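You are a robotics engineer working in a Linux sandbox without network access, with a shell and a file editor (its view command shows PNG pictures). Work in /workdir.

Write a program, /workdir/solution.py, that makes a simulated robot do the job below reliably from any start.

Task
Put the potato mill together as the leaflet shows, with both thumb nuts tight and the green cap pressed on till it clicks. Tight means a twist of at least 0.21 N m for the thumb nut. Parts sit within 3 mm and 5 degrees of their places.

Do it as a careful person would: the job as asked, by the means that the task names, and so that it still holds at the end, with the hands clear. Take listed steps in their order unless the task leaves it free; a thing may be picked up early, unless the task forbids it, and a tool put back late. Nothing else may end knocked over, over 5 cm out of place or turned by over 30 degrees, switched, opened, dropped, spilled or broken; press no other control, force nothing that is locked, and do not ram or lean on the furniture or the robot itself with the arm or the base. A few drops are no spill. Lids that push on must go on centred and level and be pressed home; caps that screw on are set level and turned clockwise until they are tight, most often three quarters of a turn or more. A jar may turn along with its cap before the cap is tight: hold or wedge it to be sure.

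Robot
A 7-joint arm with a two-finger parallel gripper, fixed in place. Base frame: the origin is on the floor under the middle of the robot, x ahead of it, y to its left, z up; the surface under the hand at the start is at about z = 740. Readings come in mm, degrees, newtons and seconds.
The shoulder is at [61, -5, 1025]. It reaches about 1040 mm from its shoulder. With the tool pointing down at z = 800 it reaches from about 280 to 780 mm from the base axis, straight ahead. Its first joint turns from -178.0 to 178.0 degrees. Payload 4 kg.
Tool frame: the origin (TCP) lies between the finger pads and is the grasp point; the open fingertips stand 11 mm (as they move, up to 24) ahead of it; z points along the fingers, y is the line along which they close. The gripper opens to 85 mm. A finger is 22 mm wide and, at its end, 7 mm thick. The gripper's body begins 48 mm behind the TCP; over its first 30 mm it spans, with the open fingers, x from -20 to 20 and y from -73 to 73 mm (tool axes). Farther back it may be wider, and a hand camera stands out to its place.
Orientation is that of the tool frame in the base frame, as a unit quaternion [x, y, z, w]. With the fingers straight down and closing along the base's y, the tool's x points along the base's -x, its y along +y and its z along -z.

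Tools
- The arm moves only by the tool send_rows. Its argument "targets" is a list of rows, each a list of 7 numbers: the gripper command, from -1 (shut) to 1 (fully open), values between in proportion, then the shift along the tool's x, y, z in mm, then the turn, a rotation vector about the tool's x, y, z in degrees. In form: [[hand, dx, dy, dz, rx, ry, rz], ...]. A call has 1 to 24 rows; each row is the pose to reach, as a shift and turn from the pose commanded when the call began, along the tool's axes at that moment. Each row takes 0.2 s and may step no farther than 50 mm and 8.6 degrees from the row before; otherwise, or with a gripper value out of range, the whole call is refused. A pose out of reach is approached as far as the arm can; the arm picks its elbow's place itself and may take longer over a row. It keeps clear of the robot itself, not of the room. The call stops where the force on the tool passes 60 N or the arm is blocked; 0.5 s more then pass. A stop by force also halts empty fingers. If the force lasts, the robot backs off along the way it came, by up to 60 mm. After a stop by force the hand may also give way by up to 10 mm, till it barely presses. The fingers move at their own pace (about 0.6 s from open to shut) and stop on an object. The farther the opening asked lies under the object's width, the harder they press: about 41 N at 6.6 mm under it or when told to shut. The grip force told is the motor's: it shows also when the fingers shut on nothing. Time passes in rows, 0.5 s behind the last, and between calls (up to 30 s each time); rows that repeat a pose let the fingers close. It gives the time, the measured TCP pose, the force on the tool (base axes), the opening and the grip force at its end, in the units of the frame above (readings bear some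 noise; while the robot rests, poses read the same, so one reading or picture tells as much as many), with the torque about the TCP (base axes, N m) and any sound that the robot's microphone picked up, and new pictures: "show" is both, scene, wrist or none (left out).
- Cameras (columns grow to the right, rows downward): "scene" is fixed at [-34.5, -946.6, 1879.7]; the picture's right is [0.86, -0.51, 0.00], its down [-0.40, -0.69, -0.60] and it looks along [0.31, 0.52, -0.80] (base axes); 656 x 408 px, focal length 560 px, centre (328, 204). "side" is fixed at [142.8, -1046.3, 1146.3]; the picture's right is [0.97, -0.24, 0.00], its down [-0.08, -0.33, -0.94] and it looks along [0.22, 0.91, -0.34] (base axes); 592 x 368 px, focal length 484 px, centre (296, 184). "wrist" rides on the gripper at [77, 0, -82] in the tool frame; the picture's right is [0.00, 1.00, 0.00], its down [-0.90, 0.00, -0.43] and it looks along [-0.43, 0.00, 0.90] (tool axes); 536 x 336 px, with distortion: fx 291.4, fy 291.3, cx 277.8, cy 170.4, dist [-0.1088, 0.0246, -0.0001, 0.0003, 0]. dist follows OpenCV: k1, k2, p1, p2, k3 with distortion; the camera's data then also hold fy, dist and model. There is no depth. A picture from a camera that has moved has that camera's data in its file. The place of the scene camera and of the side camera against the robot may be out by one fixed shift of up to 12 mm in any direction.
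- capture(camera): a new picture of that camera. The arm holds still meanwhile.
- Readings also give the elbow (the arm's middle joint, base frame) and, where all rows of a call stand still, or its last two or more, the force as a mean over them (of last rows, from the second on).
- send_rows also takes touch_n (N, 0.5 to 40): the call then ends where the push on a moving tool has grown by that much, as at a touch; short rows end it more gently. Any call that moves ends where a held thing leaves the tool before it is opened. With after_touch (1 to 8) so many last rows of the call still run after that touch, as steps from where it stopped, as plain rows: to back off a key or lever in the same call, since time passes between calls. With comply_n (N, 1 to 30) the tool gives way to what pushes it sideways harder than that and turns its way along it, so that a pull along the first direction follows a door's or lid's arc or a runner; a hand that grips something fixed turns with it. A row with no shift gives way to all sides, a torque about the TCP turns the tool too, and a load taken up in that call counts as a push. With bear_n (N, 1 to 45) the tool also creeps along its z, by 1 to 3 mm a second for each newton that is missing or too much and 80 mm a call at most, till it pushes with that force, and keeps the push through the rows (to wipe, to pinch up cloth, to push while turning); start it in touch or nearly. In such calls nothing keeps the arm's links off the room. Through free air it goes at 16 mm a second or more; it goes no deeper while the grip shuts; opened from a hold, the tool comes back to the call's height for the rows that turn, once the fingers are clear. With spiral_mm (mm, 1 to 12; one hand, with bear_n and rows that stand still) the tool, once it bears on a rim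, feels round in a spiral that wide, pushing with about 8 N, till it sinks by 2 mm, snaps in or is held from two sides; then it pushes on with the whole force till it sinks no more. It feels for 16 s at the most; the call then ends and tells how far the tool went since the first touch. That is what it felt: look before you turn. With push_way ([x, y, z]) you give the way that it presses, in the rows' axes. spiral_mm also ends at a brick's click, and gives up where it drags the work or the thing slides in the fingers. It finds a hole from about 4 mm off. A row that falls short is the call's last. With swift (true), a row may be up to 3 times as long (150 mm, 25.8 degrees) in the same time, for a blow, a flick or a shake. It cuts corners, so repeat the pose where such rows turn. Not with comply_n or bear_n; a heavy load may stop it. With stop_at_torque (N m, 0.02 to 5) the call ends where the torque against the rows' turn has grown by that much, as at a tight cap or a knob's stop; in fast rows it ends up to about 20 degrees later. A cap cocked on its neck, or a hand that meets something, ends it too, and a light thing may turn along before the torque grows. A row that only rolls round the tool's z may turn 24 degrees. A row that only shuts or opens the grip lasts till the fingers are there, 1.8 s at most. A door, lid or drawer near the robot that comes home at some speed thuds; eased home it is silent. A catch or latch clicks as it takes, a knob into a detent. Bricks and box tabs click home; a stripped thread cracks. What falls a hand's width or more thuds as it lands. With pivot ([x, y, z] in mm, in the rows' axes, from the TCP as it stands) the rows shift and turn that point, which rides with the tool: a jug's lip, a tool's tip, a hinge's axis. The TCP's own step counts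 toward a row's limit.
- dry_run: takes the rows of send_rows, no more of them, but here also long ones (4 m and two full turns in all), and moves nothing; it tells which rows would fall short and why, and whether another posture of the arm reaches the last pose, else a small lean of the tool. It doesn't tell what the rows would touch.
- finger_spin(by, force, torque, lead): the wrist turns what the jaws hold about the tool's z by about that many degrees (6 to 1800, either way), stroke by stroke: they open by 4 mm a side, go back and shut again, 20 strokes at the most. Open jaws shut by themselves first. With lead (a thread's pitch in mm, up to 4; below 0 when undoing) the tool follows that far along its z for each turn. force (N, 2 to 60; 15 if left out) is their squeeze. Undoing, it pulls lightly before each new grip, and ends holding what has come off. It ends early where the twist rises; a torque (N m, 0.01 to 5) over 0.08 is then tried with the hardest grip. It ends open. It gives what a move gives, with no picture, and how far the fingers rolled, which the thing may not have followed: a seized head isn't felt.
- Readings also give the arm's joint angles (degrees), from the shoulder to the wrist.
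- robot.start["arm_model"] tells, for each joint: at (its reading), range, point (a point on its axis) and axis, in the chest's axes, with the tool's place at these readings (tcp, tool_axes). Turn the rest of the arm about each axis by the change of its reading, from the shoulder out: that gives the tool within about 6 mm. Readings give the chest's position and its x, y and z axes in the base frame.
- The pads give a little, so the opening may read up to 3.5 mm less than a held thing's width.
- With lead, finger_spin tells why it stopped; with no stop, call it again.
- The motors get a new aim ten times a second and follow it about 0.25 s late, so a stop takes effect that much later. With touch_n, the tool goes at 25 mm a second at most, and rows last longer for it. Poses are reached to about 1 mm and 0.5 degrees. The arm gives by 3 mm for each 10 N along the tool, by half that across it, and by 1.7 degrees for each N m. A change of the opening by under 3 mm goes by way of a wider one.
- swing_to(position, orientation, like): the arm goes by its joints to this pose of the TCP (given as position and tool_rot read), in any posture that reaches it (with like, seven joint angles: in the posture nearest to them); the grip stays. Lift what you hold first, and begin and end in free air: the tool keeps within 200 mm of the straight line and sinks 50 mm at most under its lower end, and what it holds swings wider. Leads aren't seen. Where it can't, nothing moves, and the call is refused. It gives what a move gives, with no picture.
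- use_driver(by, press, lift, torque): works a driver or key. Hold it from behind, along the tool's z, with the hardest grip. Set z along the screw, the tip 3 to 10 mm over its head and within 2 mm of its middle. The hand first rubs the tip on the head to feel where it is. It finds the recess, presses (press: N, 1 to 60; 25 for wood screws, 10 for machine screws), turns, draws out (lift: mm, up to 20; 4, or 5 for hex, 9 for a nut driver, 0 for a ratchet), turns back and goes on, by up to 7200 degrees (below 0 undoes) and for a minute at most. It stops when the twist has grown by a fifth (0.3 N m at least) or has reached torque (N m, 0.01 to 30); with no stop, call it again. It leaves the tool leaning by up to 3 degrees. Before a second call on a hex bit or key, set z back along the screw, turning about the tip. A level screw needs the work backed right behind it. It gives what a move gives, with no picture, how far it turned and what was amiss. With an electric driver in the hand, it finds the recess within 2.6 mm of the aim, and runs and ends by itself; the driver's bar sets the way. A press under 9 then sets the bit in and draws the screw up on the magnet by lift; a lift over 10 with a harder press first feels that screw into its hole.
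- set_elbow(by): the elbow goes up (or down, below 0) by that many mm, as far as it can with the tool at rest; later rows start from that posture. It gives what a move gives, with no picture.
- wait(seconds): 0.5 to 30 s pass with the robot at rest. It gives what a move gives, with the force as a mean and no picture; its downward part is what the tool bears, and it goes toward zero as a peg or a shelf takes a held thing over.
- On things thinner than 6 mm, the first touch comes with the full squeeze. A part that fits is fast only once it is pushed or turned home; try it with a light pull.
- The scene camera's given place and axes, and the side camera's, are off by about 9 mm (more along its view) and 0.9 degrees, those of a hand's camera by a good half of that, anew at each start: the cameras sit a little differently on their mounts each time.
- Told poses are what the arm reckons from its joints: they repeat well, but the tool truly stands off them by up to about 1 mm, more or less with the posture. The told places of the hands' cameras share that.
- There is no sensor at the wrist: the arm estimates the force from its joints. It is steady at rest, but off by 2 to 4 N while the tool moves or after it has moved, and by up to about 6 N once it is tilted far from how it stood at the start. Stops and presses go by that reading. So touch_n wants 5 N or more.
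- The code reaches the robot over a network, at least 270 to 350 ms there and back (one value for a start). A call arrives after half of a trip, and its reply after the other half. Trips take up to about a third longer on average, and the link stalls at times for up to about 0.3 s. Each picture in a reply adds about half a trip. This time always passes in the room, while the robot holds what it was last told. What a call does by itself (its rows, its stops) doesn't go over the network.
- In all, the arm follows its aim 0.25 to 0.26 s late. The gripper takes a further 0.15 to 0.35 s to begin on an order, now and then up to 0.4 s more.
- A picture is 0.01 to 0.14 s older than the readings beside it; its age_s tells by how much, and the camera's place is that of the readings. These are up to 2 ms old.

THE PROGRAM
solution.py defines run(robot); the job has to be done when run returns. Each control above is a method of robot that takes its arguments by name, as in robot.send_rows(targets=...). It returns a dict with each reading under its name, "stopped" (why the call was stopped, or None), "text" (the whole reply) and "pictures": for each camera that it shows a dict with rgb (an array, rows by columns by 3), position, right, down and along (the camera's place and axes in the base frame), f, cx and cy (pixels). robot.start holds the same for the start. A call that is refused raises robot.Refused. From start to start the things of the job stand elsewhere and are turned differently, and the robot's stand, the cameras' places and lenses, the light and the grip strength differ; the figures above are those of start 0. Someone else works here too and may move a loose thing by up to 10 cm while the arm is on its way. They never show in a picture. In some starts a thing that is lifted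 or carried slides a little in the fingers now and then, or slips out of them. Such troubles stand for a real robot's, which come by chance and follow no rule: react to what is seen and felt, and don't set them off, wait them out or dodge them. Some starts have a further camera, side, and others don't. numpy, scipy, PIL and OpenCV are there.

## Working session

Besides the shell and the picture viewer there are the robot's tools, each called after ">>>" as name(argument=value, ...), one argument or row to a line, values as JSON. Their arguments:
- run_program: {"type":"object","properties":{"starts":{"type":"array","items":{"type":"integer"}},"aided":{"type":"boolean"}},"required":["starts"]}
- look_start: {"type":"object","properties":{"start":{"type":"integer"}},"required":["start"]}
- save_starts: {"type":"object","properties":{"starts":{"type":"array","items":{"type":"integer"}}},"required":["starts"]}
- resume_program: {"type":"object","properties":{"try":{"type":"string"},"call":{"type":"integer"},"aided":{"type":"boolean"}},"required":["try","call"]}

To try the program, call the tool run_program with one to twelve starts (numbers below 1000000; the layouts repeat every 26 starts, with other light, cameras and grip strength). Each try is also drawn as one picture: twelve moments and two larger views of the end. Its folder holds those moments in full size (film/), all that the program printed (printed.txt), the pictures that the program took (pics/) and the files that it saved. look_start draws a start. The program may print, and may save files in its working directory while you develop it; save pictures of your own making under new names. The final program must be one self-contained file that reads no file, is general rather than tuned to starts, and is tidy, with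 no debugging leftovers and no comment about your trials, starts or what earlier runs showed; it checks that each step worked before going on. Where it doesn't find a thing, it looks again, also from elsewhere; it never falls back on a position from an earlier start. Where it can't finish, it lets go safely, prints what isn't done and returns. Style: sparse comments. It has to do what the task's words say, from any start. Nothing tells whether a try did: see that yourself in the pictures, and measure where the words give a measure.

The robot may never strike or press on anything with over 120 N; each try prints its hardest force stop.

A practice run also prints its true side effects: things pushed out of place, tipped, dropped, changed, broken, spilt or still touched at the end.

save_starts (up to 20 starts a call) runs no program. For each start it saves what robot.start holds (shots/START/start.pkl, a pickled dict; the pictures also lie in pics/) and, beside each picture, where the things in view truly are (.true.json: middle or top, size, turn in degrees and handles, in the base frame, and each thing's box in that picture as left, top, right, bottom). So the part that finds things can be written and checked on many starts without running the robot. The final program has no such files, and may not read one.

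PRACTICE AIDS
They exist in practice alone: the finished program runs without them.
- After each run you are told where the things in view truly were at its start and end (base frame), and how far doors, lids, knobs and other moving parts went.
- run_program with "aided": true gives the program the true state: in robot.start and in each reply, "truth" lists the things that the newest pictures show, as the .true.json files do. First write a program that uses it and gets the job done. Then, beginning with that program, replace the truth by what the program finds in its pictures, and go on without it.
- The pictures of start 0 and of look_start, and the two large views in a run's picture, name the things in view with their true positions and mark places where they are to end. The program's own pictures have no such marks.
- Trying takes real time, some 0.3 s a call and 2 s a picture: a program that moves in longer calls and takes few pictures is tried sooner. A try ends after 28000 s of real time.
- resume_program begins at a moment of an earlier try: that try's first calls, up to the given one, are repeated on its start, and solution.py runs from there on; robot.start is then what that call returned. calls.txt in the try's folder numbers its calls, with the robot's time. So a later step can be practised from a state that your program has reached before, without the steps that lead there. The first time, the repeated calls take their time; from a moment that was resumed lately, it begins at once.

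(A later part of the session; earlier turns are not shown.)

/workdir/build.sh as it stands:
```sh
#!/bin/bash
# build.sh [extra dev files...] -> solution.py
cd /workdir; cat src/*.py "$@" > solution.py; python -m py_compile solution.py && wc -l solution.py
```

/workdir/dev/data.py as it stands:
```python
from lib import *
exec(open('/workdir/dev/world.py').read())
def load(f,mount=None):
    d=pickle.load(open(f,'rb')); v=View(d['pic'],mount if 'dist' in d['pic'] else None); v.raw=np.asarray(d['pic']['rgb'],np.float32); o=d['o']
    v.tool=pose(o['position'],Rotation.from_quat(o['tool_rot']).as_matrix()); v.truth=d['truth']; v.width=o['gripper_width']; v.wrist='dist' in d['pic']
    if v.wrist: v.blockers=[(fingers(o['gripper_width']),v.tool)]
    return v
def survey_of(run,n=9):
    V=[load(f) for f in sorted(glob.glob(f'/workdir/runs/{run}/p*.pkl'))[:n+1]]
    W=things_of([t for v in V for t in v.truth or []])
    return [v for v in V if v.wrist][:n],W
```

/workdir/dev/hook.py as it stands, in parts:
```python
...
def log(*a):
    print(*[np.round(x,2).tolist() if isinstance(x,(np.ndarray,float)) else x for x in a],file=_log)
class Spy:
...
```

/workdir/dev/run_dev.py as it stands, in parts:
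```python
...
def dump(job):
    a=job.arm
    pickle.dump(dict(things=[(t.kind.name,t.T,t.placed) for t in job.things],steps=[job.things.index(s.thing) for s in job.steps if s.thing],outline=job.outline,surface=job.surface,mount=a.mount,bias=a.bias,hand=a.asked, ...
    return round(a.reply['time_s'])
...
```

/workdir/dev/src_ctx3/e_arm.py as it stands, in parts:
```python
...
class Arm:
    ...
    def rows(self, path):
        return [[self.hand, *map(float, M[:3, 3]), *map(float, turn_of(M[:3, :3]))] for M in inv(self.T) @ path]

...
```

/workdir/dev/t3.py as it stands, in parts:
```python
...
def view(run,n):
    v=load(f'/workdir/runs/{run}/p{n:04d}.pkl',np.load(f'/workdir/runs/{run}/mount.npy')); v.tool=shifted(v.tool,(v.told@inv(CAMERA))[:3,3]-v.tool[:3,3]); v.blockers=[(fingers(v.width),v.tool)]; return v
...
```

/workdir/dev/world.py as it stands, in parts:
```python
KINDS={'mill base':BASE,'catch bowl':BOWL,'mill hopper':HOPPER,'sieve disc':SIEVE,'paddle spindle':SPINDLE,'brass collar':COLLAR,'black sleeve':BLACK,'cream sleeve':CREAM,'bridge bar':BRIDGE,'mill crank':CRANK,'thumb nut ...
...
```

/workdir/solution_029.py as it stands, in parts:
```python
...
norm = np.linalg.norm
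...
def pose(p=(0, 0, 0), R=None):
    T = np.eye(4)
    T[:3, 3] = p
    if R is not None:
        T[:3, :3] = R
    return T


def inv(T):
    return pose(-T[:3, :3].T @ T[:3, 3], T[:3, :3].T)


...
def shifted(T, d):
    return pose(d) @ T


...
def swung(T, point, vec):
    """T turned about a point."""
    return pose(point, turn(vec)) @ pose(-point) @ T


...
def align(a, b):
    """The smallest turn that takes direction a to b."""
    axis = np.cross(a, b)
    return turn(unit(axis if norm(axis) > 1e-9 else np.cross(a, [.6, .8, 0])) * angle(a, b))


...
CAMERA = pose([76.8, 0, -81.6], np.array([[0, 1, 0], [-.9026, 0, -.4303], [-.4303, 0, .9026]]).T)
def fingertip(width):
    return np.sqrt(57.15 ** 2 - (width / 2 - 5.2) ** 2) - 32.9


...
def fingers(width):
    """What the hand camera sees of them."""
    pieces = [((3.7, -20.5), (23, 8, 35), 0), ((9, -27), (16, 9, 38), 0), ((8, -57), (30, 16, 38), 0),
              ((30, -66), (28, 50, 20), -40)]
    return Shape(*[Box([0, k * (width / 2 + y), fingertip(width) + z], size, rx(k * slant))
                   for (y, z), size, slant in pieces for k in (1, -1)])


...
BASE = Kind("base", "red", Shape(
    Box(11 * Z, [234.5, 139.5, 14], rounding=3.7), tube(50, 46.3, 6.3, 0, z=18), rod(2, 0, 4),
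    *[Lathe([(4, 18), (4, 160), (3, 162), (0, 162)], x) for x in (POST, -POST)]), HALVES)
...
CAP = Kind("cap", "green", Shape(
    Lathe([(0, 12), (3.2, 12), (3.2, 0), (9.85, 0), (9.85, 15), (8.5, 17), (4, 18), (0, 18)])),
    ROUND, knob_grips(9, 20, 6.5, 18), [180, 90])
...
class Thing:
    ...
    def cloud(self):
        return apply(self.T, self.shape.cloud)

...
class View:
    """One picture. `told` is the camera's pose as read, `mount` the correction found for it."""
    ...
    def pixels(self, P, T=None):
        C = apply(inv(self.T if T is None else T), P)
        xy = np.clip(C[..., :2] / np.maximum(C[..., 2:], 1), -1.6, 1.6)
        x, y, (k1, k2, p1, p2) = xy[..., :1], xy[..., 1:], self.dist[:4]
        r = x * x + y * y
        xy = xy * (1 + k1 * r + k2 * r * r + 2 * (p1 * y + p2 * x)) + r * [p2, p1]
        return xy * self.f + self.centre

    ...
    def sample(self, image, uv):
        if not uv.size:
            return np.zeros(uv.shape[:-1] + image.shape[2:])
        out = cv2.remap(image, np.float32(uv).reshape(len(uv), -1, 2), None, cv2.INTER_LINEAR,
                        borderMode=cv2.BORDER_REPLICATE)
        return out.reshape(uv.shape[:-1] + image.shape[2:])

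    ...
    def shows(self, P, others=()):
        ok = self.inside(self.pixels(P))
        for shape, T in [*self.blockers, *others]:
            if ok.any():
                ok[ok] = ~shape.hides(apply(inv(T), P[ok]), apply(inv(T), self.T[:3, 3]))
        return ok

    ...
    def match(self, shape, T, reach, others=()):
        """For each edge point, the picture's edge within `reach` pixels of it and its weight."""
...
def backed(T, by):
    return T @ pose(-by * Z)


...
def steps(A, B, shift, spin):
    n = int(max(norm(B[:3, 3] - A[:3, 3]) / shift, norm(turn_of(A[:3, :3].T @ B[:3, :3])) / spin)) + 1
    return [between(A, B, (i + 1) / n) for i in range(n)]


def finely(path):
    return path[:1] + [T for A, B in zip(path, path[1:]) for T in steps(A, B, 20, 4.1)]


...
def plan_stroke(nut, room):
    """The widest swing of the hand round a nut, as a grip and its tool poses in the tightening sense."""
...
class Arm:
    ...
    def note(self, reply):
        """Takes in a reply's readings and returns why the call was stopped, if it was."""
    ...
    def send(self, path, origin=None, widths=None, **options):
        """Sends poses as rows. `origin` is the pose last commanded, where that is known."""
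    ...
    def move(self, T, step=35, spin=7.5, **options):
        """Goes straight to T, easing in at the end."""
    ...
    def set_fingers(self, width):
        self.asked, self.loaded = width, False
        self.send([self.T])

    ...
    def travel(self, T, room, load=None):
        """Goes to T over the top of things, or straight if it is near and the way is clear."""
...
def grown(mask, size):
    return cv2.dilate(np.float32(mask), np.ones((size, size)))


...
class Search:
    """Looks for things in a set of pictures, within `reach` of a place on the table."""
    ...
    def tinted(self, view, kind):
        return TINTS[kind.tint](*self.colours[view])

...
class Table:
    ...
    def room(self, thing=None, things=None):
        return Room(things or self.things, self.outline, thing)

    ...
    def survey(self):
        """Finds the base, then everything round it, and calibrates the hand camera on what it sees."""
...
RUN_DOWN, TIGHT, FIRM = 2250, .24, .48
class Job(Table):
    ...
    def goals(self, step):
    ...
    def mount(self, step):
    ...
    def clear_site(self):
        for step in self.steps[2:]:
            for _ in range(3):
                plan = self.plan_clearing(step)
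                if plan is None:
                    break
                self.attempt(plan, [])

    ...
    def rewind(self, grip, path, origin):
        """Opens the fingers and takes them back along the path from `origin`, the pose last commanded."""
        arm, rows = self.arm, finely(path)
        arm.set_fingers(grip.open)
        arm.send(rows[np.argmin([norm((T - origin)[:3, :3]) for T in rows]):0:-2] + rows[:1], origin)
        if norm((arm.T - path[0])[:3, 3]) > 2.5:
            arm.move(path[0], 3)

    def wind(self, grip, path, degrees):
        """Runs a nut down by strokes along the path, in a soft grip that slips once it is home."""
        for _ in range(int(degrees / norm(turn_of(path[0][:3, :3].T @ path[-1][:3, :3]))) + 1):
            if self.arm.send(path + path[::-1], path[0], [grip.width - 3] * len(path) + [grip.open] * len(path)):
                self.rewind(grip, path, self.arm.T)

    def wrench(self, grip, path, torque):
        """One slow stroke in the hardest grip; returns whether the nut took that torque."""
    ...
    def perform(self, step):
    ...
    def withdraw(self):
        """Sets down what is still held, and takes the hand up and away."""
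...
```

View /tmp/a.png

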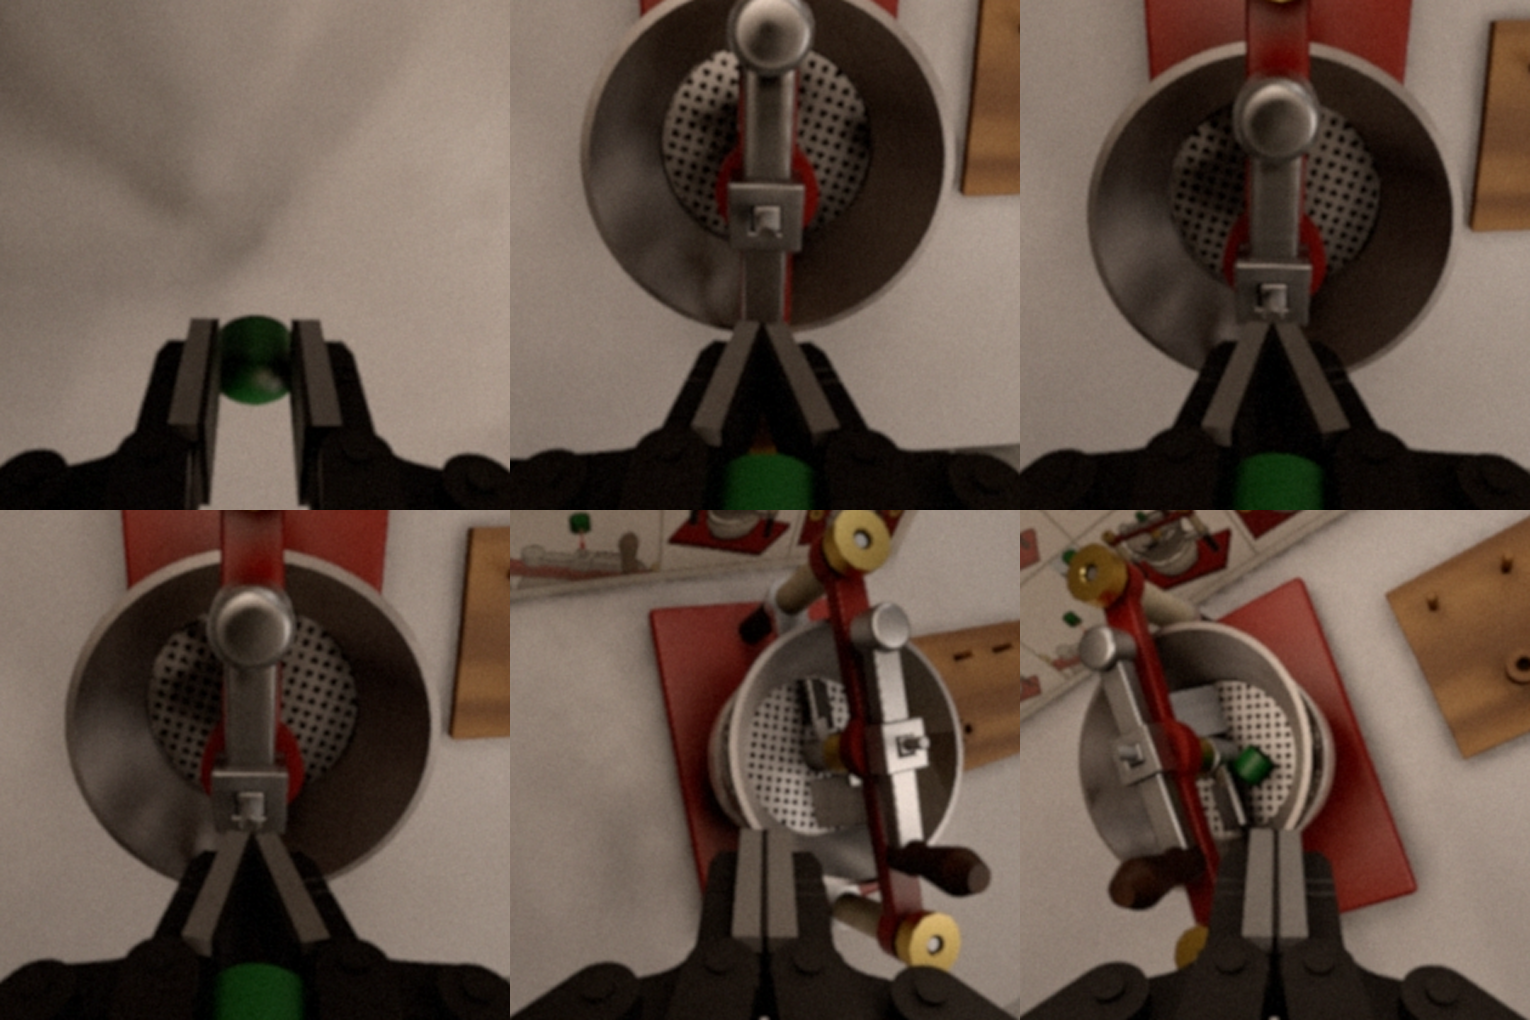

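View /workdir/runs/029_start64/film/10_1350s.png

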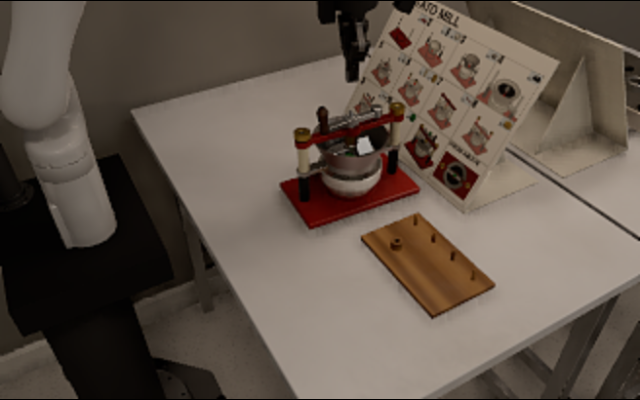

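```bash
cd /workdir; python - <<'EOF'
import cv2,numpy as np,json
d='runs/029_start64/pics/'
N=(577,585,594,596,598,600,604,613)
ims=[cv2.imread(f'{d}{n}_wrist.png') for n in N]
for n in N:
    j=json.load(open(f'{d}{n}_wrist.json')); print(n,j['position'],j['along'])
cv2.imwrite('/tmp/a.png',np.vstack([np.hstack(ims[:3]),np.hstack(ims[3:6]),np.hstack(ims[6:]+[ims[0]*0])]))
EOF
sed -n 495,550p runs/029_start64/calls.txt | tr '\n' ';'
```

```text
577 [267.1, -217.9, 883.8] [0.6176, 0.3075, -0.7238]
585 [631.8, 229.2, 860.7] [-0.6184, -0.3038, -0.7249]
594 [673.8, 213.5, 1059.9] [-0.4181, -0.0996, -0.9029]
596 [531.8, 329.2, 1060.2] [-0.0125, -0.4213, -0.9069]
598 [425.2, 250.0, 1060.1] [0.2959, -0.2033, -0.9333]
600 [527.7, 178.4, 1211.0] [0.004, 0.0024, -1.0]
604 [602.0, 199.4, 907.4] [-0.4164, -0.1145, -0.9019]
613 [574.5, -145.1, 1050.3] [-0.4279, 0.0219, -0.9035]
495 1167.1 s send_rows;496 1168.7 s send_rows;497 1171.5 s swing_to;498 1173.0 s send_rows;499 1173.3 s capture;500 1176.5 s swing_to;501 1176.9 s capture;502 1178.5 s send_rows;503 1178.8 s capture;504 1180.8 s swing_to;505 1182.1 s swing_to;506 1183.4 s swing_to;507 1185.9 s send_rows;508 1186.3 s capture;509 1217.9 s send_rows;510 1222.9 s swing_to;511 1224.4 s send_rows;512 1224.7 s capture;513 1227.3 s send_rows;514 1230.0 s send_rows;515 1231.7 s send_rows;516 1233.5 s send_rows;517 1236.3 s send_rows;518 1242.5 s swing_to;519 1244.5 s send_rows;520 1244.9 s capture;521 1247.5 s send_rows;522 1249.9 s send_rows;523 1251.7 s send_rows;524 1253.3 s send_rows;525 1254.9 s send_rows;526 1256.4 s send_rows;527 1257.9 s send_rows;528 1259.6 s swing_to;529 1260.0 s capture;530 1262.5 s swing_to;531 1262.9 s capture;532 1265.0 s send_rows;533 1265.4 s capture;534 1268.7 s swing_to;535 1269.0 s capture;536 1272.6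 s send_rows;537 1275.0 s swing_to;538 1276.7 s send_rows;539 1277.0 s capture;540 1279.7 s send_rows;541 1282.4 s send_rows;542 1283.8 s send_rows;543 1285.9 s send_rows;544 1289.3 s send_rows;545 1292.2 s swing_to;546 1293.6 s send_rows;547 1294.0 s capture;548 1296.3 s send_rows;549 1296.7 s capture;550 1299.3 s send_rows;
```

View /tmp/a.png

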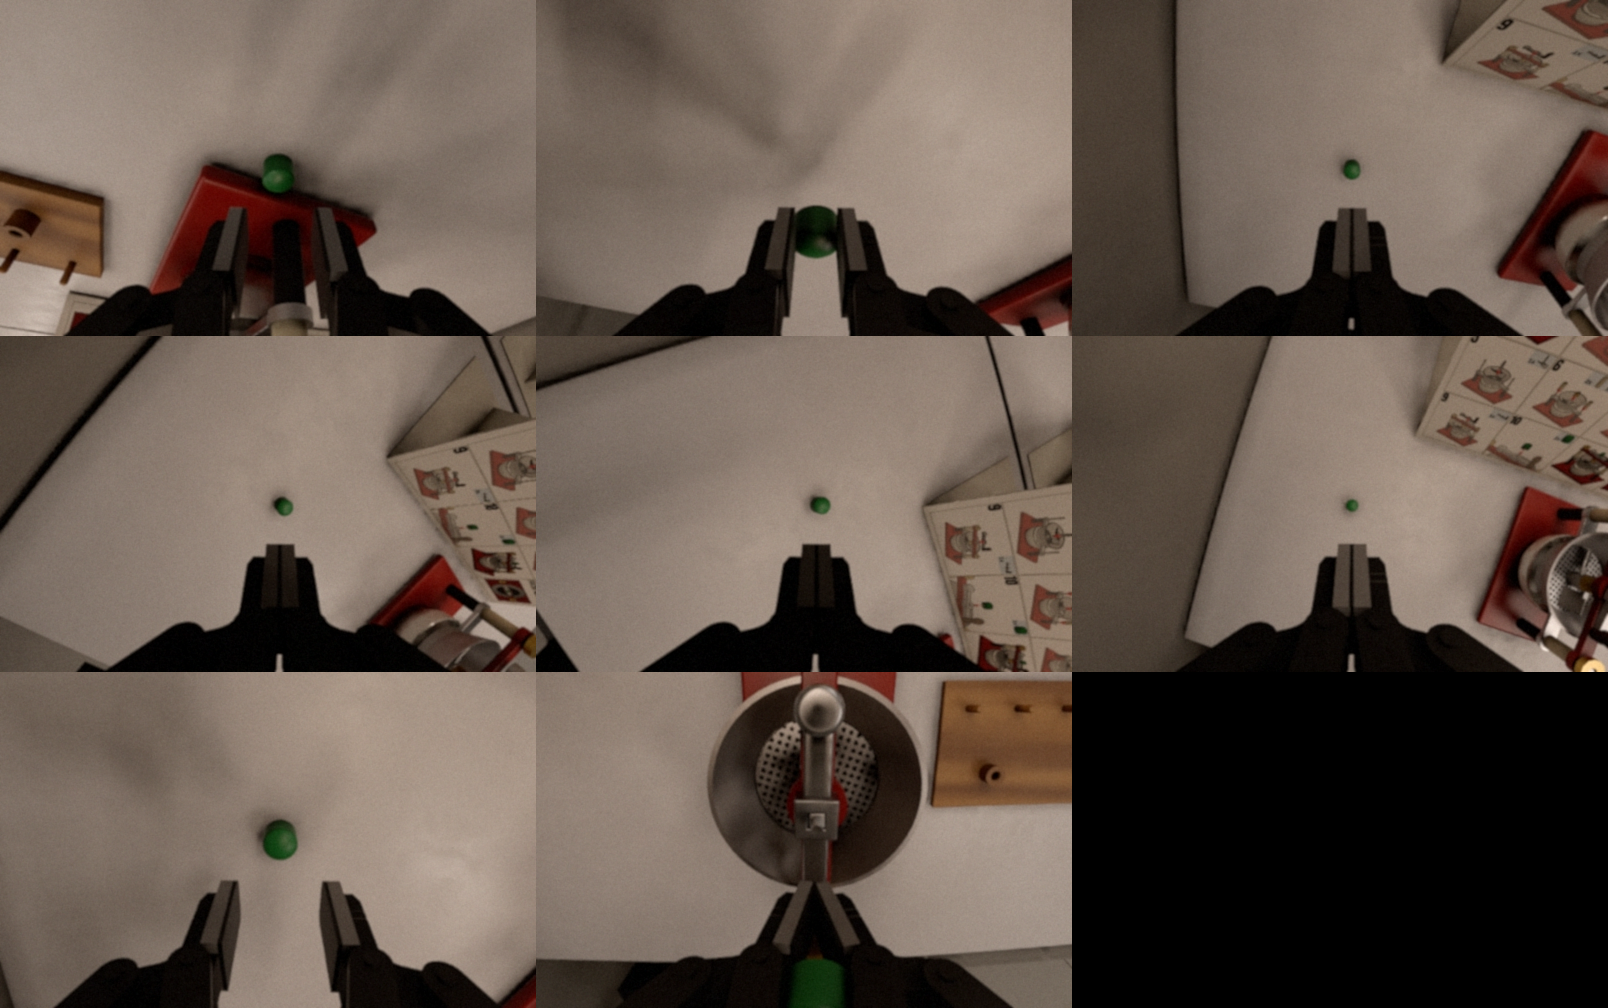

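```bash
cd /workdir; cat dev/nuts.py; cat dev/run_dev.py; cat dev/hook.py; cat dev/world.py; ls runs | grep -E '^01[45]'; tail -50 runs/015_start*/solution.py | tail -60
```

```text
import re,sys,glob
for r in sys.argv[1:]:
    L=open(r+'/log.txt').read(); out=[]
    for sec in L.split('===== thumb nut')[1:]:
        sec=sec.split('=====')[0]
        if '\nstroke' not in sec: continue
        a,b=sec.split('\nstroke',1); y=lambda s:re.findall(r'\nplaced .* c \[.*, (\d+)\] yaw (-?[\d.]+)',s)
        ya,yb=y(a),y(b)
        if ya and yb: out.append((round((float(ya[-1][1])-float(yb[-1][1])+180)%360-180),yb[-1][0],b.count('\nwrench')))
    print(r[5:],out)
def error(job,thing):
    c=[t for t in job.arm.robot.truth if KINDS.get(t['name']) is thing.kind]
    if not c: return ''
    m=apply(thing.T,thing.kind.height/2*Z) if thing.kind not in (LEAFLET,CRANK) else thing.middle(); t=min(c,key=lambda t:norm(m-t['centre']))
    return f"TRUE-est {np.round(t['centre']-m,1).tolist()} c {[int(x) for x in t['centre']]} yaw {t['yaw']}/{bearing(thing.T[:3,0]):.0f} tilt {t['tilt']}/{angle(thing.T[:3,2],Z):.1f}"
def dump(job):
    a=job.arm
    pickle.dump(dict(things=[(t.kind.name,t.T,t.placed) for t in job.things],steps=[job.things.index(s.thing) for s in job.steps if s.thing],outline=job.outline,surface=job.surface,mount=a.mount,bias=a.bias,hand=a.asked,t=a.reply['time_s'],p=a.reply['position']),open(f'state{a.robot.n:04d}.pkl','wb'))
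    return round(a.reply['time_s'])
def restore(job):
    import glob
    a=job.arm; S=[(pickle.load(open(f,'rb')),f) for f in glob.glob(f'/workdir/runs/*_start{START}/state*.pkl')]
    s,f=min((s for s in S if 'steps' in s[0]),key=lambda s:abs(s[0]['t']-a.reply['time_s'])+norm(np.array(s[0]['p'])-a.reply['position']))
    log('restored',f); K={k.name:k for k in KINDS.values()}
    for n,T,pl in s['things']:
        job.things.append(Thing(K[n],T)); job.things[-1].placed=pl
    for st,i in zip(job.steps,s['steps']): st.thing=job.things[i]; st.done=True
    job.surface=hull(s.get('surface',s['outline'])); job.outline=hull(np.vstack([TRUNK,s['outline']]+[t.cloud() for t in job.things]+[job.one(BASE).middle()+270*S[:3,0] for S in ROUND]))
    a.mount,a.bias,a.asked=s['mount'],s['bias'],s['hand']; a.note(a.reply); np.save('mount.npy',a.mount)
START=int(os.getcwd().split('start')[-1].split('_')[0])
def stress(job):
    a=job.arm; swing=a.swing; done=set(); rng=np.random.default_rng(START)
    def dropping(T,*r):
        step=next(s for s in job.steps if not s.done)
        if a.loaded and step not in done and step.kind.name in DROP[START]:
            done.add(step); path=steps(a.T,T,40,7.5)[:21]; k=int(rng.integers(0,max(1,len(path)))); path=(path+[path[-1]]*3)[:k+3]; w=min(1,(a.width+12)/42.5-1)
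            rows=[[w if k<=i<k+2 else -1,*map(float,M[:3,3]),*map(float,turn_of(M[:3,:3]))] for i,M in enumerate(inv(a.T)@path)]
            log('DROP',step.kind.name,k,len(path)); a.loaded=False; a.note(a.robot.send_rows(targets=rows,show='none')); a.set_fingers(0); raise Failed('it slipped out of the fingers')
        swing(T,*r)
    a.swing=dropping
def after(job):
    a=job.arm; a.robot.truth=[]; a.look()
    log('END',[(t['name'][-5:],t['centre'],t['tilt']) for t in a.robot.truth[:20] if t['name'] in('mill crank','end cap','paddle spindle','mill base')][:4])
def run(robot):
    import traceback
    robot=Spy(robot); job=Job(robot)
    if START in DROP: stress(job)
    try:
        if robot.start['time_s']>1: restore(job)
        else: job.survey(); job.clear_site()
        for step in job.steps[:LAST]:
            if not step.done:
                if START in DROP and step.kind is NUT: job.tighten=lambda step: setattr(step.thing,'T',shifted(step.thing.T,.5*Z))
                job.perform(step)
        log('DONE'); print('done'); after(job)
    except Failed as e: log('FAILED',e,robot.n,dump(job)); print('failed',e)
    except Exception: log('CRASH',traceback.format_exc()); print('crash')
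    job.withdraw()
    log('real',time.time()-robot.t0,'cpu',time.process_time(),'sim',job.arm.reply['time_s'])
def astray(step):
    if START not in ASTRAY or step.kind.name not in ASTRAY[START]: return np.zeros(3)
    a=np.random.default_rng(START+int(step.seat[2,3])).uniform(0,360); d=ASTRAY[START][step.kind.name]*rz(a)@X; log('ASTRAY',d); return d
ASTRAY={}
LAST=99
_late=('brass collar','thumb nut','cap','crank','bridge'); _mid=('cream sleeve','spindle','brass collar','thumb nut','cap'); _early=('black sleeve','bowl','hopper','sieve disc','thumb nut','crank')
DROP={3:_late,12:_mid,23:_mid,19:_early,20:_early}


# ---- development hooks
import pickle, time, os
_log=open('log.txt','a',buffering=1)
def log(*a):
    print(*[np.round(x,2).tolist() if isinstance(x,(np.ndarray,float)) else x for x in a],file=_log)
class Spy:
    def __init__(s,r):
        s.r=r; s.start=r.start; s.Refused=r.Refused; s.n=0; s.truth=list(r.start.get('truth',[])); s.last=r.start; s.shots=0; s.t0=time.time()
    def __getattr__(s,name):
        def call(**k):
            s.n+=1
            try: o=getattr(s.r,name)(**k)
            except s.Refused as e:
                log(f'  #{s.n} {name} REFUSED',str(e)[:200]); raise
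            if 'truth' in o and o.get('pictures'):
                s.truth=o['truth']+[t for t in s.truth if s.n<45 and not any(t['name']==u['name'] and t['centre']==u['centre'] for u in o['truth'])]
            if name=='capture':
                p=o['pictures'][k['camera']]
                p=dict(p,rgb=np.asarray(p['rgb'],np.uint8)); pickle.dump(dict(pic=p,o={a:b for a,b in s.last.items() if a not in('pictures','truth','text')},truth=o.get('truth')),open(f'p{s.n:04d}.pkl','wb'))
                log(f'  #{s.n} capture',k['camera'])
            elif name!='dry_run':
                s.last=o
                extra=[l for l in o['text'].split('\n') if not l.startswith(('time_s','position','tool_rot','force','wrist_t','gripper_','joint a','elbow','chest','mean f','joints allow','stopped in'))]
                kk={a:b for a,b in k.items() if a not in('targets','show','position','orientation','like')}
                if 'targets' in k: kk['n']=len(k['targets']); kk['to']=np.round(k['targets'][-1],1).tolist()
                log(f'  #{s.n} {name}',kk,'t',round(o['time_s'],1),'p',np.round(o['position'],1).tolist(),'F',np.round(o['force'],0).astype(int).tolist(),'w',o['gripper_width'],'q',np.round(o['joint angles']).astype(int).tolist(),o['stopped'] or '',' | '.join(extra)[:400])
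            return o
        return call
KINDS={'mill base':BASE,'catch bowl':BOWL,'mill hopper':HOPPER,'sieve disc':SIEVE,'paddle spindle':SPINDLE,'brass collar':COLLAR,'black sleeve':BLACK,'cream sleeve':CREAM,'bridge bar':BRIDGE,'mill crank':CRANK,'thumb nut':NUT,'end cap':CAP,'leaflet':LEAFLET,'parts stand':STAND}
def from_truth(t):
    k=KINDS[t['name']]; c=np.array(t['centre'],float)
    if t['tilt']<20: return Thing(k,pose([c[0],c[1],t['foot_top_z'][0]],rz(t['yaw'])))
    R=rz(t["yaw"])@rx(t["tilt"])
    return Thing(k,pose(c-R@[0,0,k.height/2],R))
def things_of(ts):
    out=[]
    for t in ts:
        if t['name'] in KINDS:
            n=from_truth(t)
            if not any(o.kind is n.kind and norm(o.middle()-n.middle())<12 for o in out): out.append(n)
    return out
014_start20
015_start20
        step=next(s for s in job.steps if not s.done)
        if a.loaded and step not in done and step.kind.name in DROP[START]:
            done.add(step); path=steps(a.T,T,40,7.5)[:21]; k=int(rng.integers(0,max(1,len(path)*2//3))); path=(path+[path[-1]]*3)[:k+3]; w=min(1,(a.width+12)/42.5-1)
            rows=[[w if k<=i<k+2 else -1,*map(float,M[:3,3]),*map(float,turn_of(M[:3,:3]))] for i,M in enumerate(inv(a.T)@path)]
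            log('DROP',step.kind.name,k,len(path)); a.loaded=False; a.note(a.robot.send_rows(targets=rows,show='none')); a.set_fingers(0); raise Failed('it slipped out of the fingers')
        swing(T)
    a.swing=dropping
def run(robot):
    import traceback
    robot=Spy(robot); job=Job(robot)
    if START in DROP: stress(job)
    try:
        if robot.start['time_s']>1: restore(job)
        else: job.survey(); job.clear_site()
        for step in job.steps[:LAST]:
            if not step.done:
                if START in DROP and step.kind is NUT: job.tighten=lambda step: setattr(step.thing,'T',shifted(step.thing.T,.5*Z))
                job.perform(step)
        log('DONE'); print('done')
    except Failed as e: log('FAILED',e,robot.n,dump(job)); print('failed',e)
    except Exception: log('CRASH',traceback.format_exc()); print('crash')
    job.withdraw()
    log('real',time.time()-robot.t0,'cpu',time.process_time(),'sim',job.arm.reply['time_s'])
LAST=99
DROP={4:('cream sleeve','thumb nut','cap','crank'),7:('thumb nut','cap','crank','brass collar'),8:('spindle','sieve disc','thumb nut','cap'),15:('bowl','hopper','bridge','spindle')}
def run(robot):
    robot=Spy(robot); job=Job(robot); restore(job); arm=job.arm
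    log([ (j['at'],j['range']) for j in robot.r.start['arm_model']['joints']] if 'arm_model' in robot.r.start and 'joints' in robot.r.start['arm_model'] else list(robot.r.start))
    step=job.steps[10]; job.mount(step); nut=step.thing; nut.T=job.goals(step)[0]
    grip,path=plan_stroke(nut,Room(job.things,nut))
    arm.set_fingers(grip.open); arm.travel(backed(path[0],45),Room(job.things)); arm.move(shifted(path[0],5*Z),5); arm.move(path[0],2)
    def truth():
        o=robot.capture(camera='wrist'); t=[t for t in o['truth'] if t['name']=='thumb nut' and t['centre'][2]>850]; b=[t for t in o['truth'] if t['name']=='mill base']
        return [(x['yaw'],x['centre'][2]) for x in t],[x['yaw'] for x in b]
    log('t0',truth())
    arm.send(path,path[0],[grip.width-3]*len(path)); log('half',arm.q,arm.reply['wrist_torque'],truth()); arm.send(path[::-1],path[-1],[grip.open]*len(path)); log('back',arm.q,truth())
    for i in range(12):
        job.wind(grip,path,1); log('wind',i,truth())
    def at(a): return nut.T@pose(R=rz(-a))@inv(nut.T)@path[0]
    def seq(angles,a0,w):
        for a in angles:
            arm.asked=w; arm.send([at(a)]*3,at(a0)); a0=a
            log('A',a,'meas',-turn_of(arm.T[:3,:3]@path[0][:3,:3].T)[2],'tq',arm.reply['wrist_torque'],'F',arm.reply['force'],'w',arm.width,arm.reply['gripper_force'],truth())
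        return a0
    a=seq([0,2,4,6,4,2,0],0,grip.open)
    a=seq([0,0,1,2,3,4,6,8,10,13,16,20,25,30,36,42],a,0)
    a=seq([42,42,36,30,24,18,12,6,0],a,grip.open)
    a=seq([0,0,1,2,3,4,6,8,10,13,16,20,19,18,17,16,15,14,12,10,7,4,0,-5,-10],a,0)
    a=seq([-10,-5,0],a,grip.open)
    arm.move(backed(arm.T,60),12)
```

```bash
cd /workdir; cat > dev/run_weak.py <<'EOF'
def run(robot):
    import traceback
    robot=Spy(robot); job=Job(robot); arm=job.arm
    try:
        job.survey(); log('grip',arm.reply['gripper_force'])
        S=job.steps; job.steps=[S[i] for i in (0,1,3,6,7,9,10)]
        job.entry=lambda step: BASE.height-step.seat[2,3]
        job.clear_site()
        for step in job.steps[:-1]: job.perform(step)
        step=job.steps[-1]; log('=====',robot.n,dump(job)); job.mount(step); nut=step.thing; nut.T=job.goals(step)[0]
        def truth():
            o=robot.capture(camera='scene'); 
            return [(t['yaw'],t['centre'][2]) for t in o['truth'] if t['name']=='thumb nut' and t['centre'][2]>850],[t['yaw'] for t in o['truth'] if t['name']=='mill base']
        log('T placed',truth())
        grip,path=plan_stroke(nut,job.room(nut)); log('stroke',grip.lean,len(path))
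        arm.set_fingers(grip.open); arm.travel(backed(path[0],45),job.room()); arm.move(shifted(path[0],5*Z),5,touch_n=10); arm.move(path[0],2,touch_n=10)
        job.wind(grip,path,RUN_DOWN); log('T wound',truth())
        middle=0 if grip.lean else max(0,len(path)-6)//2
        arm.send(path[:middle+1],path[0]); P=path[middle:]
        for i in range(7):
            job.wrench(grip,P,FIRM); log('T hard',i,truth())
        for tq in (.24,.21,.18,.15):
            job.wrench(grip,P,tq); log('T low',tq,truth())
        # slow stroke, read at rest
        arm.set_fingers(0); rows=finely(P); o=P[0]; log('rest0',arm.reply['wrist_torque'])
        for k in (1,2,3,4,6,8):
            arm.send([rows[k]]*2,o); o=rows[k]; log('slow',k,arm.reply['wrist_torque'],arm.width,arm.reply['gripper_force'])
        job.rewind(grip,P,o); log('T slow',truth(),arm.reply['wrist_torque'])
        if not grip.lean:
            o=robot.finger_spin(by=60,force=60,torque=.5,lead=1.25); arm.note(o); log('T spin',truth(),o['text'][-300:])
        arm.set_fingers(grip.open); arm.move(backed(arm.T,45),12)
        for w in (0,14):
            arm.set_fingers(w); R=P[0][:3,:3] if not grip.lean else align(P[0][:3,2],-Z)@P[0][:3,:3]
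            T=pose(nut.T[:3,3]+(15+fingertip(w))*Z,R)
            arm.move(shifted(T,8*Z),8); arm.move(shifted(T,-4*Z),2,touch_n=8)
            for f in (25,42):
                T0=arm.T; rows=[T0]*5+[swung(T0,T0[:3,3],-3*k*Z) for k in range(1,15)]
                st=arm.send(rows,bear_n=f); log('T top',w,f,st,arm.reply['wrist_torque'],arm.reply['force'],truth())
                arm.move(shifted(arm.T,10*Z),4); arm.move(shifted(T,6*Z),8); log('T after',truth())
                if f==25: arm.move(shifted(T,-4*Z),2,touch_n=8)
            arm.move(shifted(T,25*Z),8)
    except Exception: log('CRASH',traceback.format_exc()); print('crash')
    job.withdraw()
EOF
./build.sh dev/hook.py dev/world.py dev/run_dev.py dev/run_weak.py
```

```text
2128 solution.py
```

>>> run_program(
  starts=[75,55],
  aided=true,
)

```text
start 75: the program ran to its end; ended at 935 s after 390 calls; force stops 0; side effects: none; picture: runs/030_start75/film.png
truly, at the start (base frame, mm): mill base middle [51.0, 500.0, 821.0], turned -11.0 degrees; catch bowl middle [-250.0, 382.0, 766.0], turned -133.0 degrees; mill hopper middle [-214.0, 654.0, 766.0], turned -83.0 degrees; sieve disc middle [191.0, 277.0, 749.0], turned 131.0 degrees; paddle spindle middle [396.0, 733.0, 788.0], turned -57.0 degrees; brass collar middle [392.0, 272.0, 752.0], turned -113.0 degrees; black sleeve middle [253.0, 421.0, 770.0], turned -31.0 degrees; cream sleeve middle [412.0, 637.0, 766.0], turned 110.0 degrees; black sleeve middle [369.0, 660.0, 770.0], turned -110.0 degrees; cream sleeve middle [372.0, 620.0, 749.0], turned 174.0 degrees; bridge bar middle [-30.0, 294.0, 746.0], turned 166.0 degrees; mill crank middle [348.0, 424.0, 765.0], turned 5.0 degrees; thumb nut middle [322.0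, 360.0, 747.0], turned -12.0 degrees; thumb nut middle [485.0, 448.0, 747.0], turned 11.0 degrees; end cap middle [51.0, 619.0, 749.0], turned 64.0 degrees; parts stand middle [351.0, 530.0, 756.0], turned 1.0 degrees
truly, at the end (base frame, mm): mill base middle [50.0, 499.0, 821.0], turned -11.0 degrees; catch bowl middle [-250.0, 382.0, 766.0], turned -133.0 degrees; mill hopper middle [50.0, 499.0, 844.0], turned -11.0 degrees; sieve disc middle [191.0, 277.0, 749.0], turned 131.0 degrees; paddle spindle middle [396.0, 733.0, 788.0], turned -57.0 degrees; brass collar middle [392.0, 272.0, 752.0], turned -113.0 degrees; black sleeve middle [143.0, 482.0, 788.0], turned 87.0 degrees; cream sleeve middle [-42.0, 517.0, 852.0], turned -140.0 degrees; black sleeve middle [-42.0, 517.0, 788.0], turned -142.0 degrees; cream sleeve middle [142.0, 482.0, 852.0], turned 27.0 degrees; bridge bar middle [51.0, 499.0, 884.0], turned 169.0 degrees; mill crank middle [348.0, 424.0, 765.0], turned 5.0 degrees; thumb nut middle [-42.0, 517.0, 897.0], turned 54.0 degrees; thumb nut middle [485.0, 448.0, 747.0], turned 11.0 degrees; end cap middle [51.0, 619.0, 749.0], turned 64.0 degrees; leaflet middle [95.0, 759.0, 873.0], turned 0.0 degrees
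black sleeve: it slipped out of the fingers
thumb nut: it slipped out of the fingers

start 55: the program ran to its end; ended at 750 s after 320 calls; force stops 0; side effects: none; picture: runs/030_start55/film.png
truly, at the start (base frame, mm): mill base middle [262.0, 555.0, 821.0], turned -96.0 degrees; catch bowl middle [-82.0, 358.0, 766.0], turned 165.0 degrees; mill hopper middle [-152.0, 588.0, 766.0], turned -178.0 degrees; sieve disc middle [378.0, 352.0, 749.0], turned 59.0 degrees; paddle spindle middle [80.0, 583.0, 788.0], turned -95.0 degrees; brass collar middle [582.0, 415.0, 752.0], turned -33.0 degrees; black sleeve middle [250.0, 375.0, 770.0], turned -157.0 degrees; cream sleeve middle [461.0, 576.0, 776.0], turned 17.0 degrees; black sleeve middle [381.0, 677.0, 770.0], turned -124.0 degrees; cream sleeve middle [512.0, 660.0, 766.0], turned -159.0 degrees; bridge bar middle [113.0, 394.0, 746.0], turned 70.0 degrees; mill crank middle [509.0, 353.0, 765.0], turned 105.0 degrees; thumb nut middle [480.0, 453.0, 747.0], turned -177.0 degrees; thumb nut middle [599.0, 352.0, 747.0], turned 97.0 degrees; end cap middle [27.0, 473.0, 749.0], turned 67.0 degrees; parts stand middle [462.0, 565.0, 756.0], turned 0.0 degrees
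truly, at the end (base frame, mm): mill base middle [262.0, 555.0, 821.0], turned -96.0 degrees; catch bowl middle [-82.0, 358.0, 766.0], turned 165.0 degrees; mill hopper middle [262.0, 555.0, 844.0], turned 84.0 degrees; sieve disc middle [378.0, 352.0, 749.0], turned 59.0 degrees; paddle spindle middle [80.0, 583.0, 788.0], turned -95.0 degrees; brass collar middle [582.0, 415.0, 752.0], turned -33.0 degrees; black sleeve middle [253.0, 462.0, 788.0], turned -127.0 degrees; cream sleeve middle [252.0, 462.0, 852.0], turned -1.0 degrees; black sleeve middle [272.0, 649.0, 788.0], turned -130.0 degrees; cream sleeve middle [272.0, 648.0, 852.0], turned -111.0 degrees; bridge bar middle [262.0, 555.0, 884.0], turned 84.0 degrees; mill crank middle [509.0, 353.0, 765.0], turned 105.0 degrees; thumb nut middle [272.0, 649.0, 897.0], turned 135.0 degrees; thumb nut middle [599.0, 352.0, 747.0], turned 97.0 degrees; end cap middle [27.0, 473.0, 749.0], turned 67.0 degrees; leaflet middle [242.0, 808.0, 873.0], turned 0.0 degrees
cream sleeve: it slipped out of the fingers
```

```bash
cd /workdir; cp solution_029.py solution.py; for s in 75 55; do echo == $s; grep -E '^(grip|T |wrench|slow|rest0|stroke|CRASH)' runs/030_start$s/log.txt | cut -c1-330; done
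```

```text
== 75
grip 16.9
T placed ([(78.0, 905.0)], [-11.0])
stroke 0.0 12
T wound ([(67.0, 897.0)], [-11.0])
wrench 0.48  0.01 20.5
T hard 0 ([(59.0, 897.0)], [-11.0])
wrench 0.48  0.04 21.3
T hard 1 ([(58.0, 897.0)], [-11.0])
wrench 0.48  0.03 20.6
T hard 2 ([(58.0, 897.0)], [-11.0])
wrench 0.48  0.12 20.9
T hard 3 ([(57.0, 897.0)], [-11.0])
wrench 0.48  0.17 20.6
T hard 4 ([(56.0, 897.0)], [-11.0])
wrench 0.48  0.08 20.5
T hard 5 ([(55.0, 897.0)], [-11.0])
wrench 0.48  0.19 20.9
T hard 6 ([(55.0, 897.0)], [-11.0])
wrench 0.24 stopped in row 8: the torque g -0.08 20.4
T low 0.24 ([(55.0, 897.0)], [-11.0])
wrench 0.21 stopped in row 15: the torque  -0.21 20.5
T low 0.21 ([(54.0, 897.0)], [-11.0])
wrench 0.18 stopped in row 7: the torque g -0.11 20.8
T low 0.18 ([(54.0, 897.0)], [-11.0])
wrench 0.15 stopped in row 8: the torque g -0.15 20.7
T low 0.15 ([(54.0, 897.0)], [-11.0])
rest0 [-0.24, -0.01, -0.06]
slow 1 [-0.05, 0.1, -0.02] 30.0 21.0
slow 2 [-0.41, -0.14, -0.09] 30.0 21.2
slow 3 [0.0, 0.02, -0.02] 29.7 20.7
slow 4 [-0.35, -0.09, -0.23] 29.7 20.8
slow 6 [-0.17, 0.03, 0.13] 29.0 21.2
slow 8 [0.13, -0.1, 0.13] 30.0 20.8
T slow ([(54.0, 897.0)], [-11.0]) [-0.23, 0.01, -0.03]
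T spin ([(54.0, 897.0)], [-11.0]) 0.09]
gripper_width: 45.2
gripper_force: 0.0
strokes: 1
T top 0 25 None [-0.43, -0.36, -0.06] [4.4, -0.8, 27.1] ([(54.0, 897.0)], [-11.0])
T after ([(54.0, 897.0)], [-11.0])
T top 0 42 None [-0.58, -0.15, 0.07] [5.7, -5.9, 41.3] ([(54.0, 897.0)], [-11.0])
T after ([(54.0, 897.0)], [-11.0])
T top 14 25 None [-0.38, -0.29, -0.03] [2.9, 0.8, 25.1] ([(54.0, 897.0)], [-11.0])
T after ([(54.0, 897.0)], [-11.0])
T top 14 42 None [-0.51, 0.02, 0.02] [2.4, -9.7, 39.1] ([(54.0, 897.0)], [-11.0])
T after ([(54.0, 897.0)], [-11.0])
== 55
grip 17.2
T placed ([(160.0, 905.0)], [-96.0])
stroke 0.0 12
T wound ([(149.0, 897.0)], [-96.0])
wrench 0.48  0.15 20.7
T hard 0 ([(141.0, 897.0)], [-96.0])
wrench 0.48  0.09 20.3
T hard 1 ([(140.0, 897.0)], [-96.0])
wrench 0.48  0.13 20.7
T hard 2 ([(139.0, 897.0)], [-96.0])
wrench 0.48  0.13 20.8
T hard 3 ([(138.0, 897.0)], [-96.0])
wrench 0.48  0.0 20.8
T hard 4 ([(137.0, 897.0)], [-96.0])
wrench 0.48  0.17 20.8
T hard 5 ([(137.0, 897.0)], [-96.0])
wrench 0.48  0.24 21.0
T hard 6 ([(136.0, 897.0)], [-96.0])
wrench 0.24 stopped in row 7: the torque g -0.07 20.7
T low 0.24 ([(136.0, 897.0)], [-96.0])
wrench 0.21 stopped in row 22: the torque  -0.25 20.7
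T low 0.21 ([(135.0, 897.0)], [-96.0])
wrench 0.18 stopped in row 3: the torque g -0.18 20.5
T low 0.18 ([(135.0, 897.0)], [-96.0])
wrench 0.15 stopped in row 2: the torque g -0.17 20.8
T low 0.15 ([(135.0, 897.0)], [-96.0])
rest0 [0.14, 0.2, -0.08]
slow 1 [0.11, 0.23, 0.09] 30.1 20.2
slow 2 [0.12, 0.26, 0.13] 30.1 21.6
slow 3 [0.11, 0.3, 0.1] 29.4 20.9
slow 4 [0.05, 0.23, 0.03] 29.4 20.7
slow 6 [-0.03, 0.16, 0.23] 29.1 20.2
slow 8 [0.05, 0.44, 0.14] 29.4 20.9
T slow ([(135.0, 897.0)], [-96.0]) [0.16, 0.31, 0.03]
T spin ([(135.0, 897.0)], [-96.0]) .2, 0.04]
gripper_width: 45.3
gripper_force: 0.0
strokes: 1
T top 0 25 None [-0.21, 0.02, 0.1] [4.3, -4.2, 26.4] ([(135.0, 897.0)], [-96.0])
T after ([(135.0, 897.0)], [-96.0])
T top 0 42 None [-0.35, 0.01, 0.04] [-0.2, -9.8, 41.0] ([(135.0, 897.0)], [-96.0])
T after ([(135.0, 897.0)], [-96.0])
T top 14 25 None [-0.06, -0.14, -0.08] [2.7, -2.2, 23.6] ([(135.0, 897.0)], [-96.0])
T after ([(135.0, 897.0)], [-96.0])
T top 14 42 None [-0.04, -0.11, -0.16] [3.2, -5.2, 42.0] ([(135.0, 897.0)], [-96.0])
T after ([(135.0, 897.0)], [-96.0])
```

```bash
cd /workdir; cat dev/t3.py; cat > dev/t20.py <<'EOF'
import sys,glob,re,pickle,json
exec(open('solution_029.py').read()); exec(open('dev/world.py').read())
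def tint_share(view,thing):
    P=thing.cloud(); P=P[view.shows(P)]
    if len(P)<5: return -1,len(P)
    s=Search([view],thing.middle(),0)
    return float(view.sample(grown(s.tinted(view,thing.kind),3),view.pixels(P)).mean()),len(P)
res=collections.defaultdict(list)
for r in sorted(glob.glob('runs/02[34568]_start*')):
    try: mount=np.load(r+'/mount.npy')
    except Exception: continue
    n=None;name=None
    for l in open(r+'/log.txt'):
        m=re.match(r'  #(\d+) capture',l)
        if m: n=int(m[1])
        m=re.match(r'pick (.*?) lean',l)
        if m: name=m[1]
        if l.startswith('in hand') and name in('cap','thumb nut','brass collar'):
            m=re.search(r'c \[(-?\d+), (-?\d+), (-?\d+)\].*tilt ([\d.]+)/',l)
            if not m or float(m[4])>15 or float(l.split()[3])<=.3: continue
            d=pickle.load(open(f'{r}/p{n:04d}.pkl','rb')); v=View(d['pic'],mount); k=next(k for k in KINDS.values() if k.name==name)
            T=v.told@inv(CAMERA); v.blockers=[(fingers(d['o']['gripper_width']),T)]
            c=np.array([float(m[i]) for i in(1,2,3)])
            if norm(c-T[:3,3])>40: continue
            res[name].append((*tint_share(v,Thing(k,pose(c-k.height/2*Z))),r[5:],n))
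for k,v in res.items():
    v.sort(); print(k,len(v),[(round(a,2),b,c,d) for a,b,c,d in v[:6]],'median',v[len(v)//2][0])
for n in (585,613,615,620):
    p=json.load(open(f'runs/029_start64/pics/{n}_wrist.json')); p['rgb']=cv2.imread(f'runs/029_start64/pics/{n}_wrist.png')[...,::-1]
    v=View(p); T=v.told@inv(CAMERA); v.blockers=[(fingers(19),T)]
    print(n,tint_share(v,Thing(CAP,T@inv(CAP.grips[0].T))))
EOF
export OMP_NUM_THREADS=1 OPENBLAS_NUM_THREADS=1; time timeout 200 python dev/t20.py
```

```text
from data import *
def view(run,n):
    v=load(f'/workdir/runs/{run}/p{n:04d}.pkl',np.load(f'/workdir/runs/{run}/mount.npy')); v.tool=shifted(v.tool,(v.told@inv(CAMERA))[:3,3]-v.tool[:3,3]); v.blockers=[(fingers(v.width),v.tool)]; return v
if __name__=='__main__':
  ims=[]
  for n in (170,173):
    v=view('013_start2',n); tr=[t for t in v.truth if 'spindle' in t['name']][0]; print(tr, v.tool.round(2))
    y=v.tool[:3,1]; c=np.array(tr['centre'])-[2,-1.3,0]
    for a in (0,7,-7):
        R=turn(a*y)@rz(tr['yaw']); T=pose(c-R@[0,0,47.5],R)
        T2=fit(SPINDLE.shape,T,[v],[2,2,2,1,1,1],(3,2,1.2)); print(a,share(v.support(SPINDLE.shape,T2)),angle(T2[:3,2],Z),(T2-T)[:3,3].round(1))
        ims.append(overlay(v,[(SPINDLE.shape,T2)],c,70,400))
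  cv2.imwrite('/tmp/a.png',np.vstack([np.hstack(ims[:3]),np.hstack(ims[3:])]))
brass collar 77 [(0.29, 182, '024_start40', 237), (0.3, 194, '024_start36', 328), (0.33, 196, '024_start29', 209), (0.35, 193, '023_start37', 252), (0.38, 199, '024_start36', 326), (0.38, 198, '024_start43', 210)] median 0.8097273707389832
thumb nut 138 [(0.17, 242, '028_start3', 422), (0.24, 238, '028_start3', 420), (0.25, 243, '028_start3', 367), (0.3, 235, '028_start3', 365), (0.33, 234, '024_start38', 329), (0.36, 240, '024_start43', 253)] median 0.864700973033905
cap 56 [(0.8, 162, '028_start23', 37), (0.82, 162, '026_start23', 50), (0.83, 150, '023_start27', 503), (0.84, 152, '024_start35', 494), (0.85, 145, '024_start36', 500), (0.86, 148, '024_start43', 499)] median 0.9189189076423645
585 (0.8189783096313477, 142)
613 (0.16931667923927307, 142)
615 (0.14376100897789001, 142)
620 (0.19743068516254425, 142)
real	0m10.180s
user	0m7.364s
sys	0m1.654s
```

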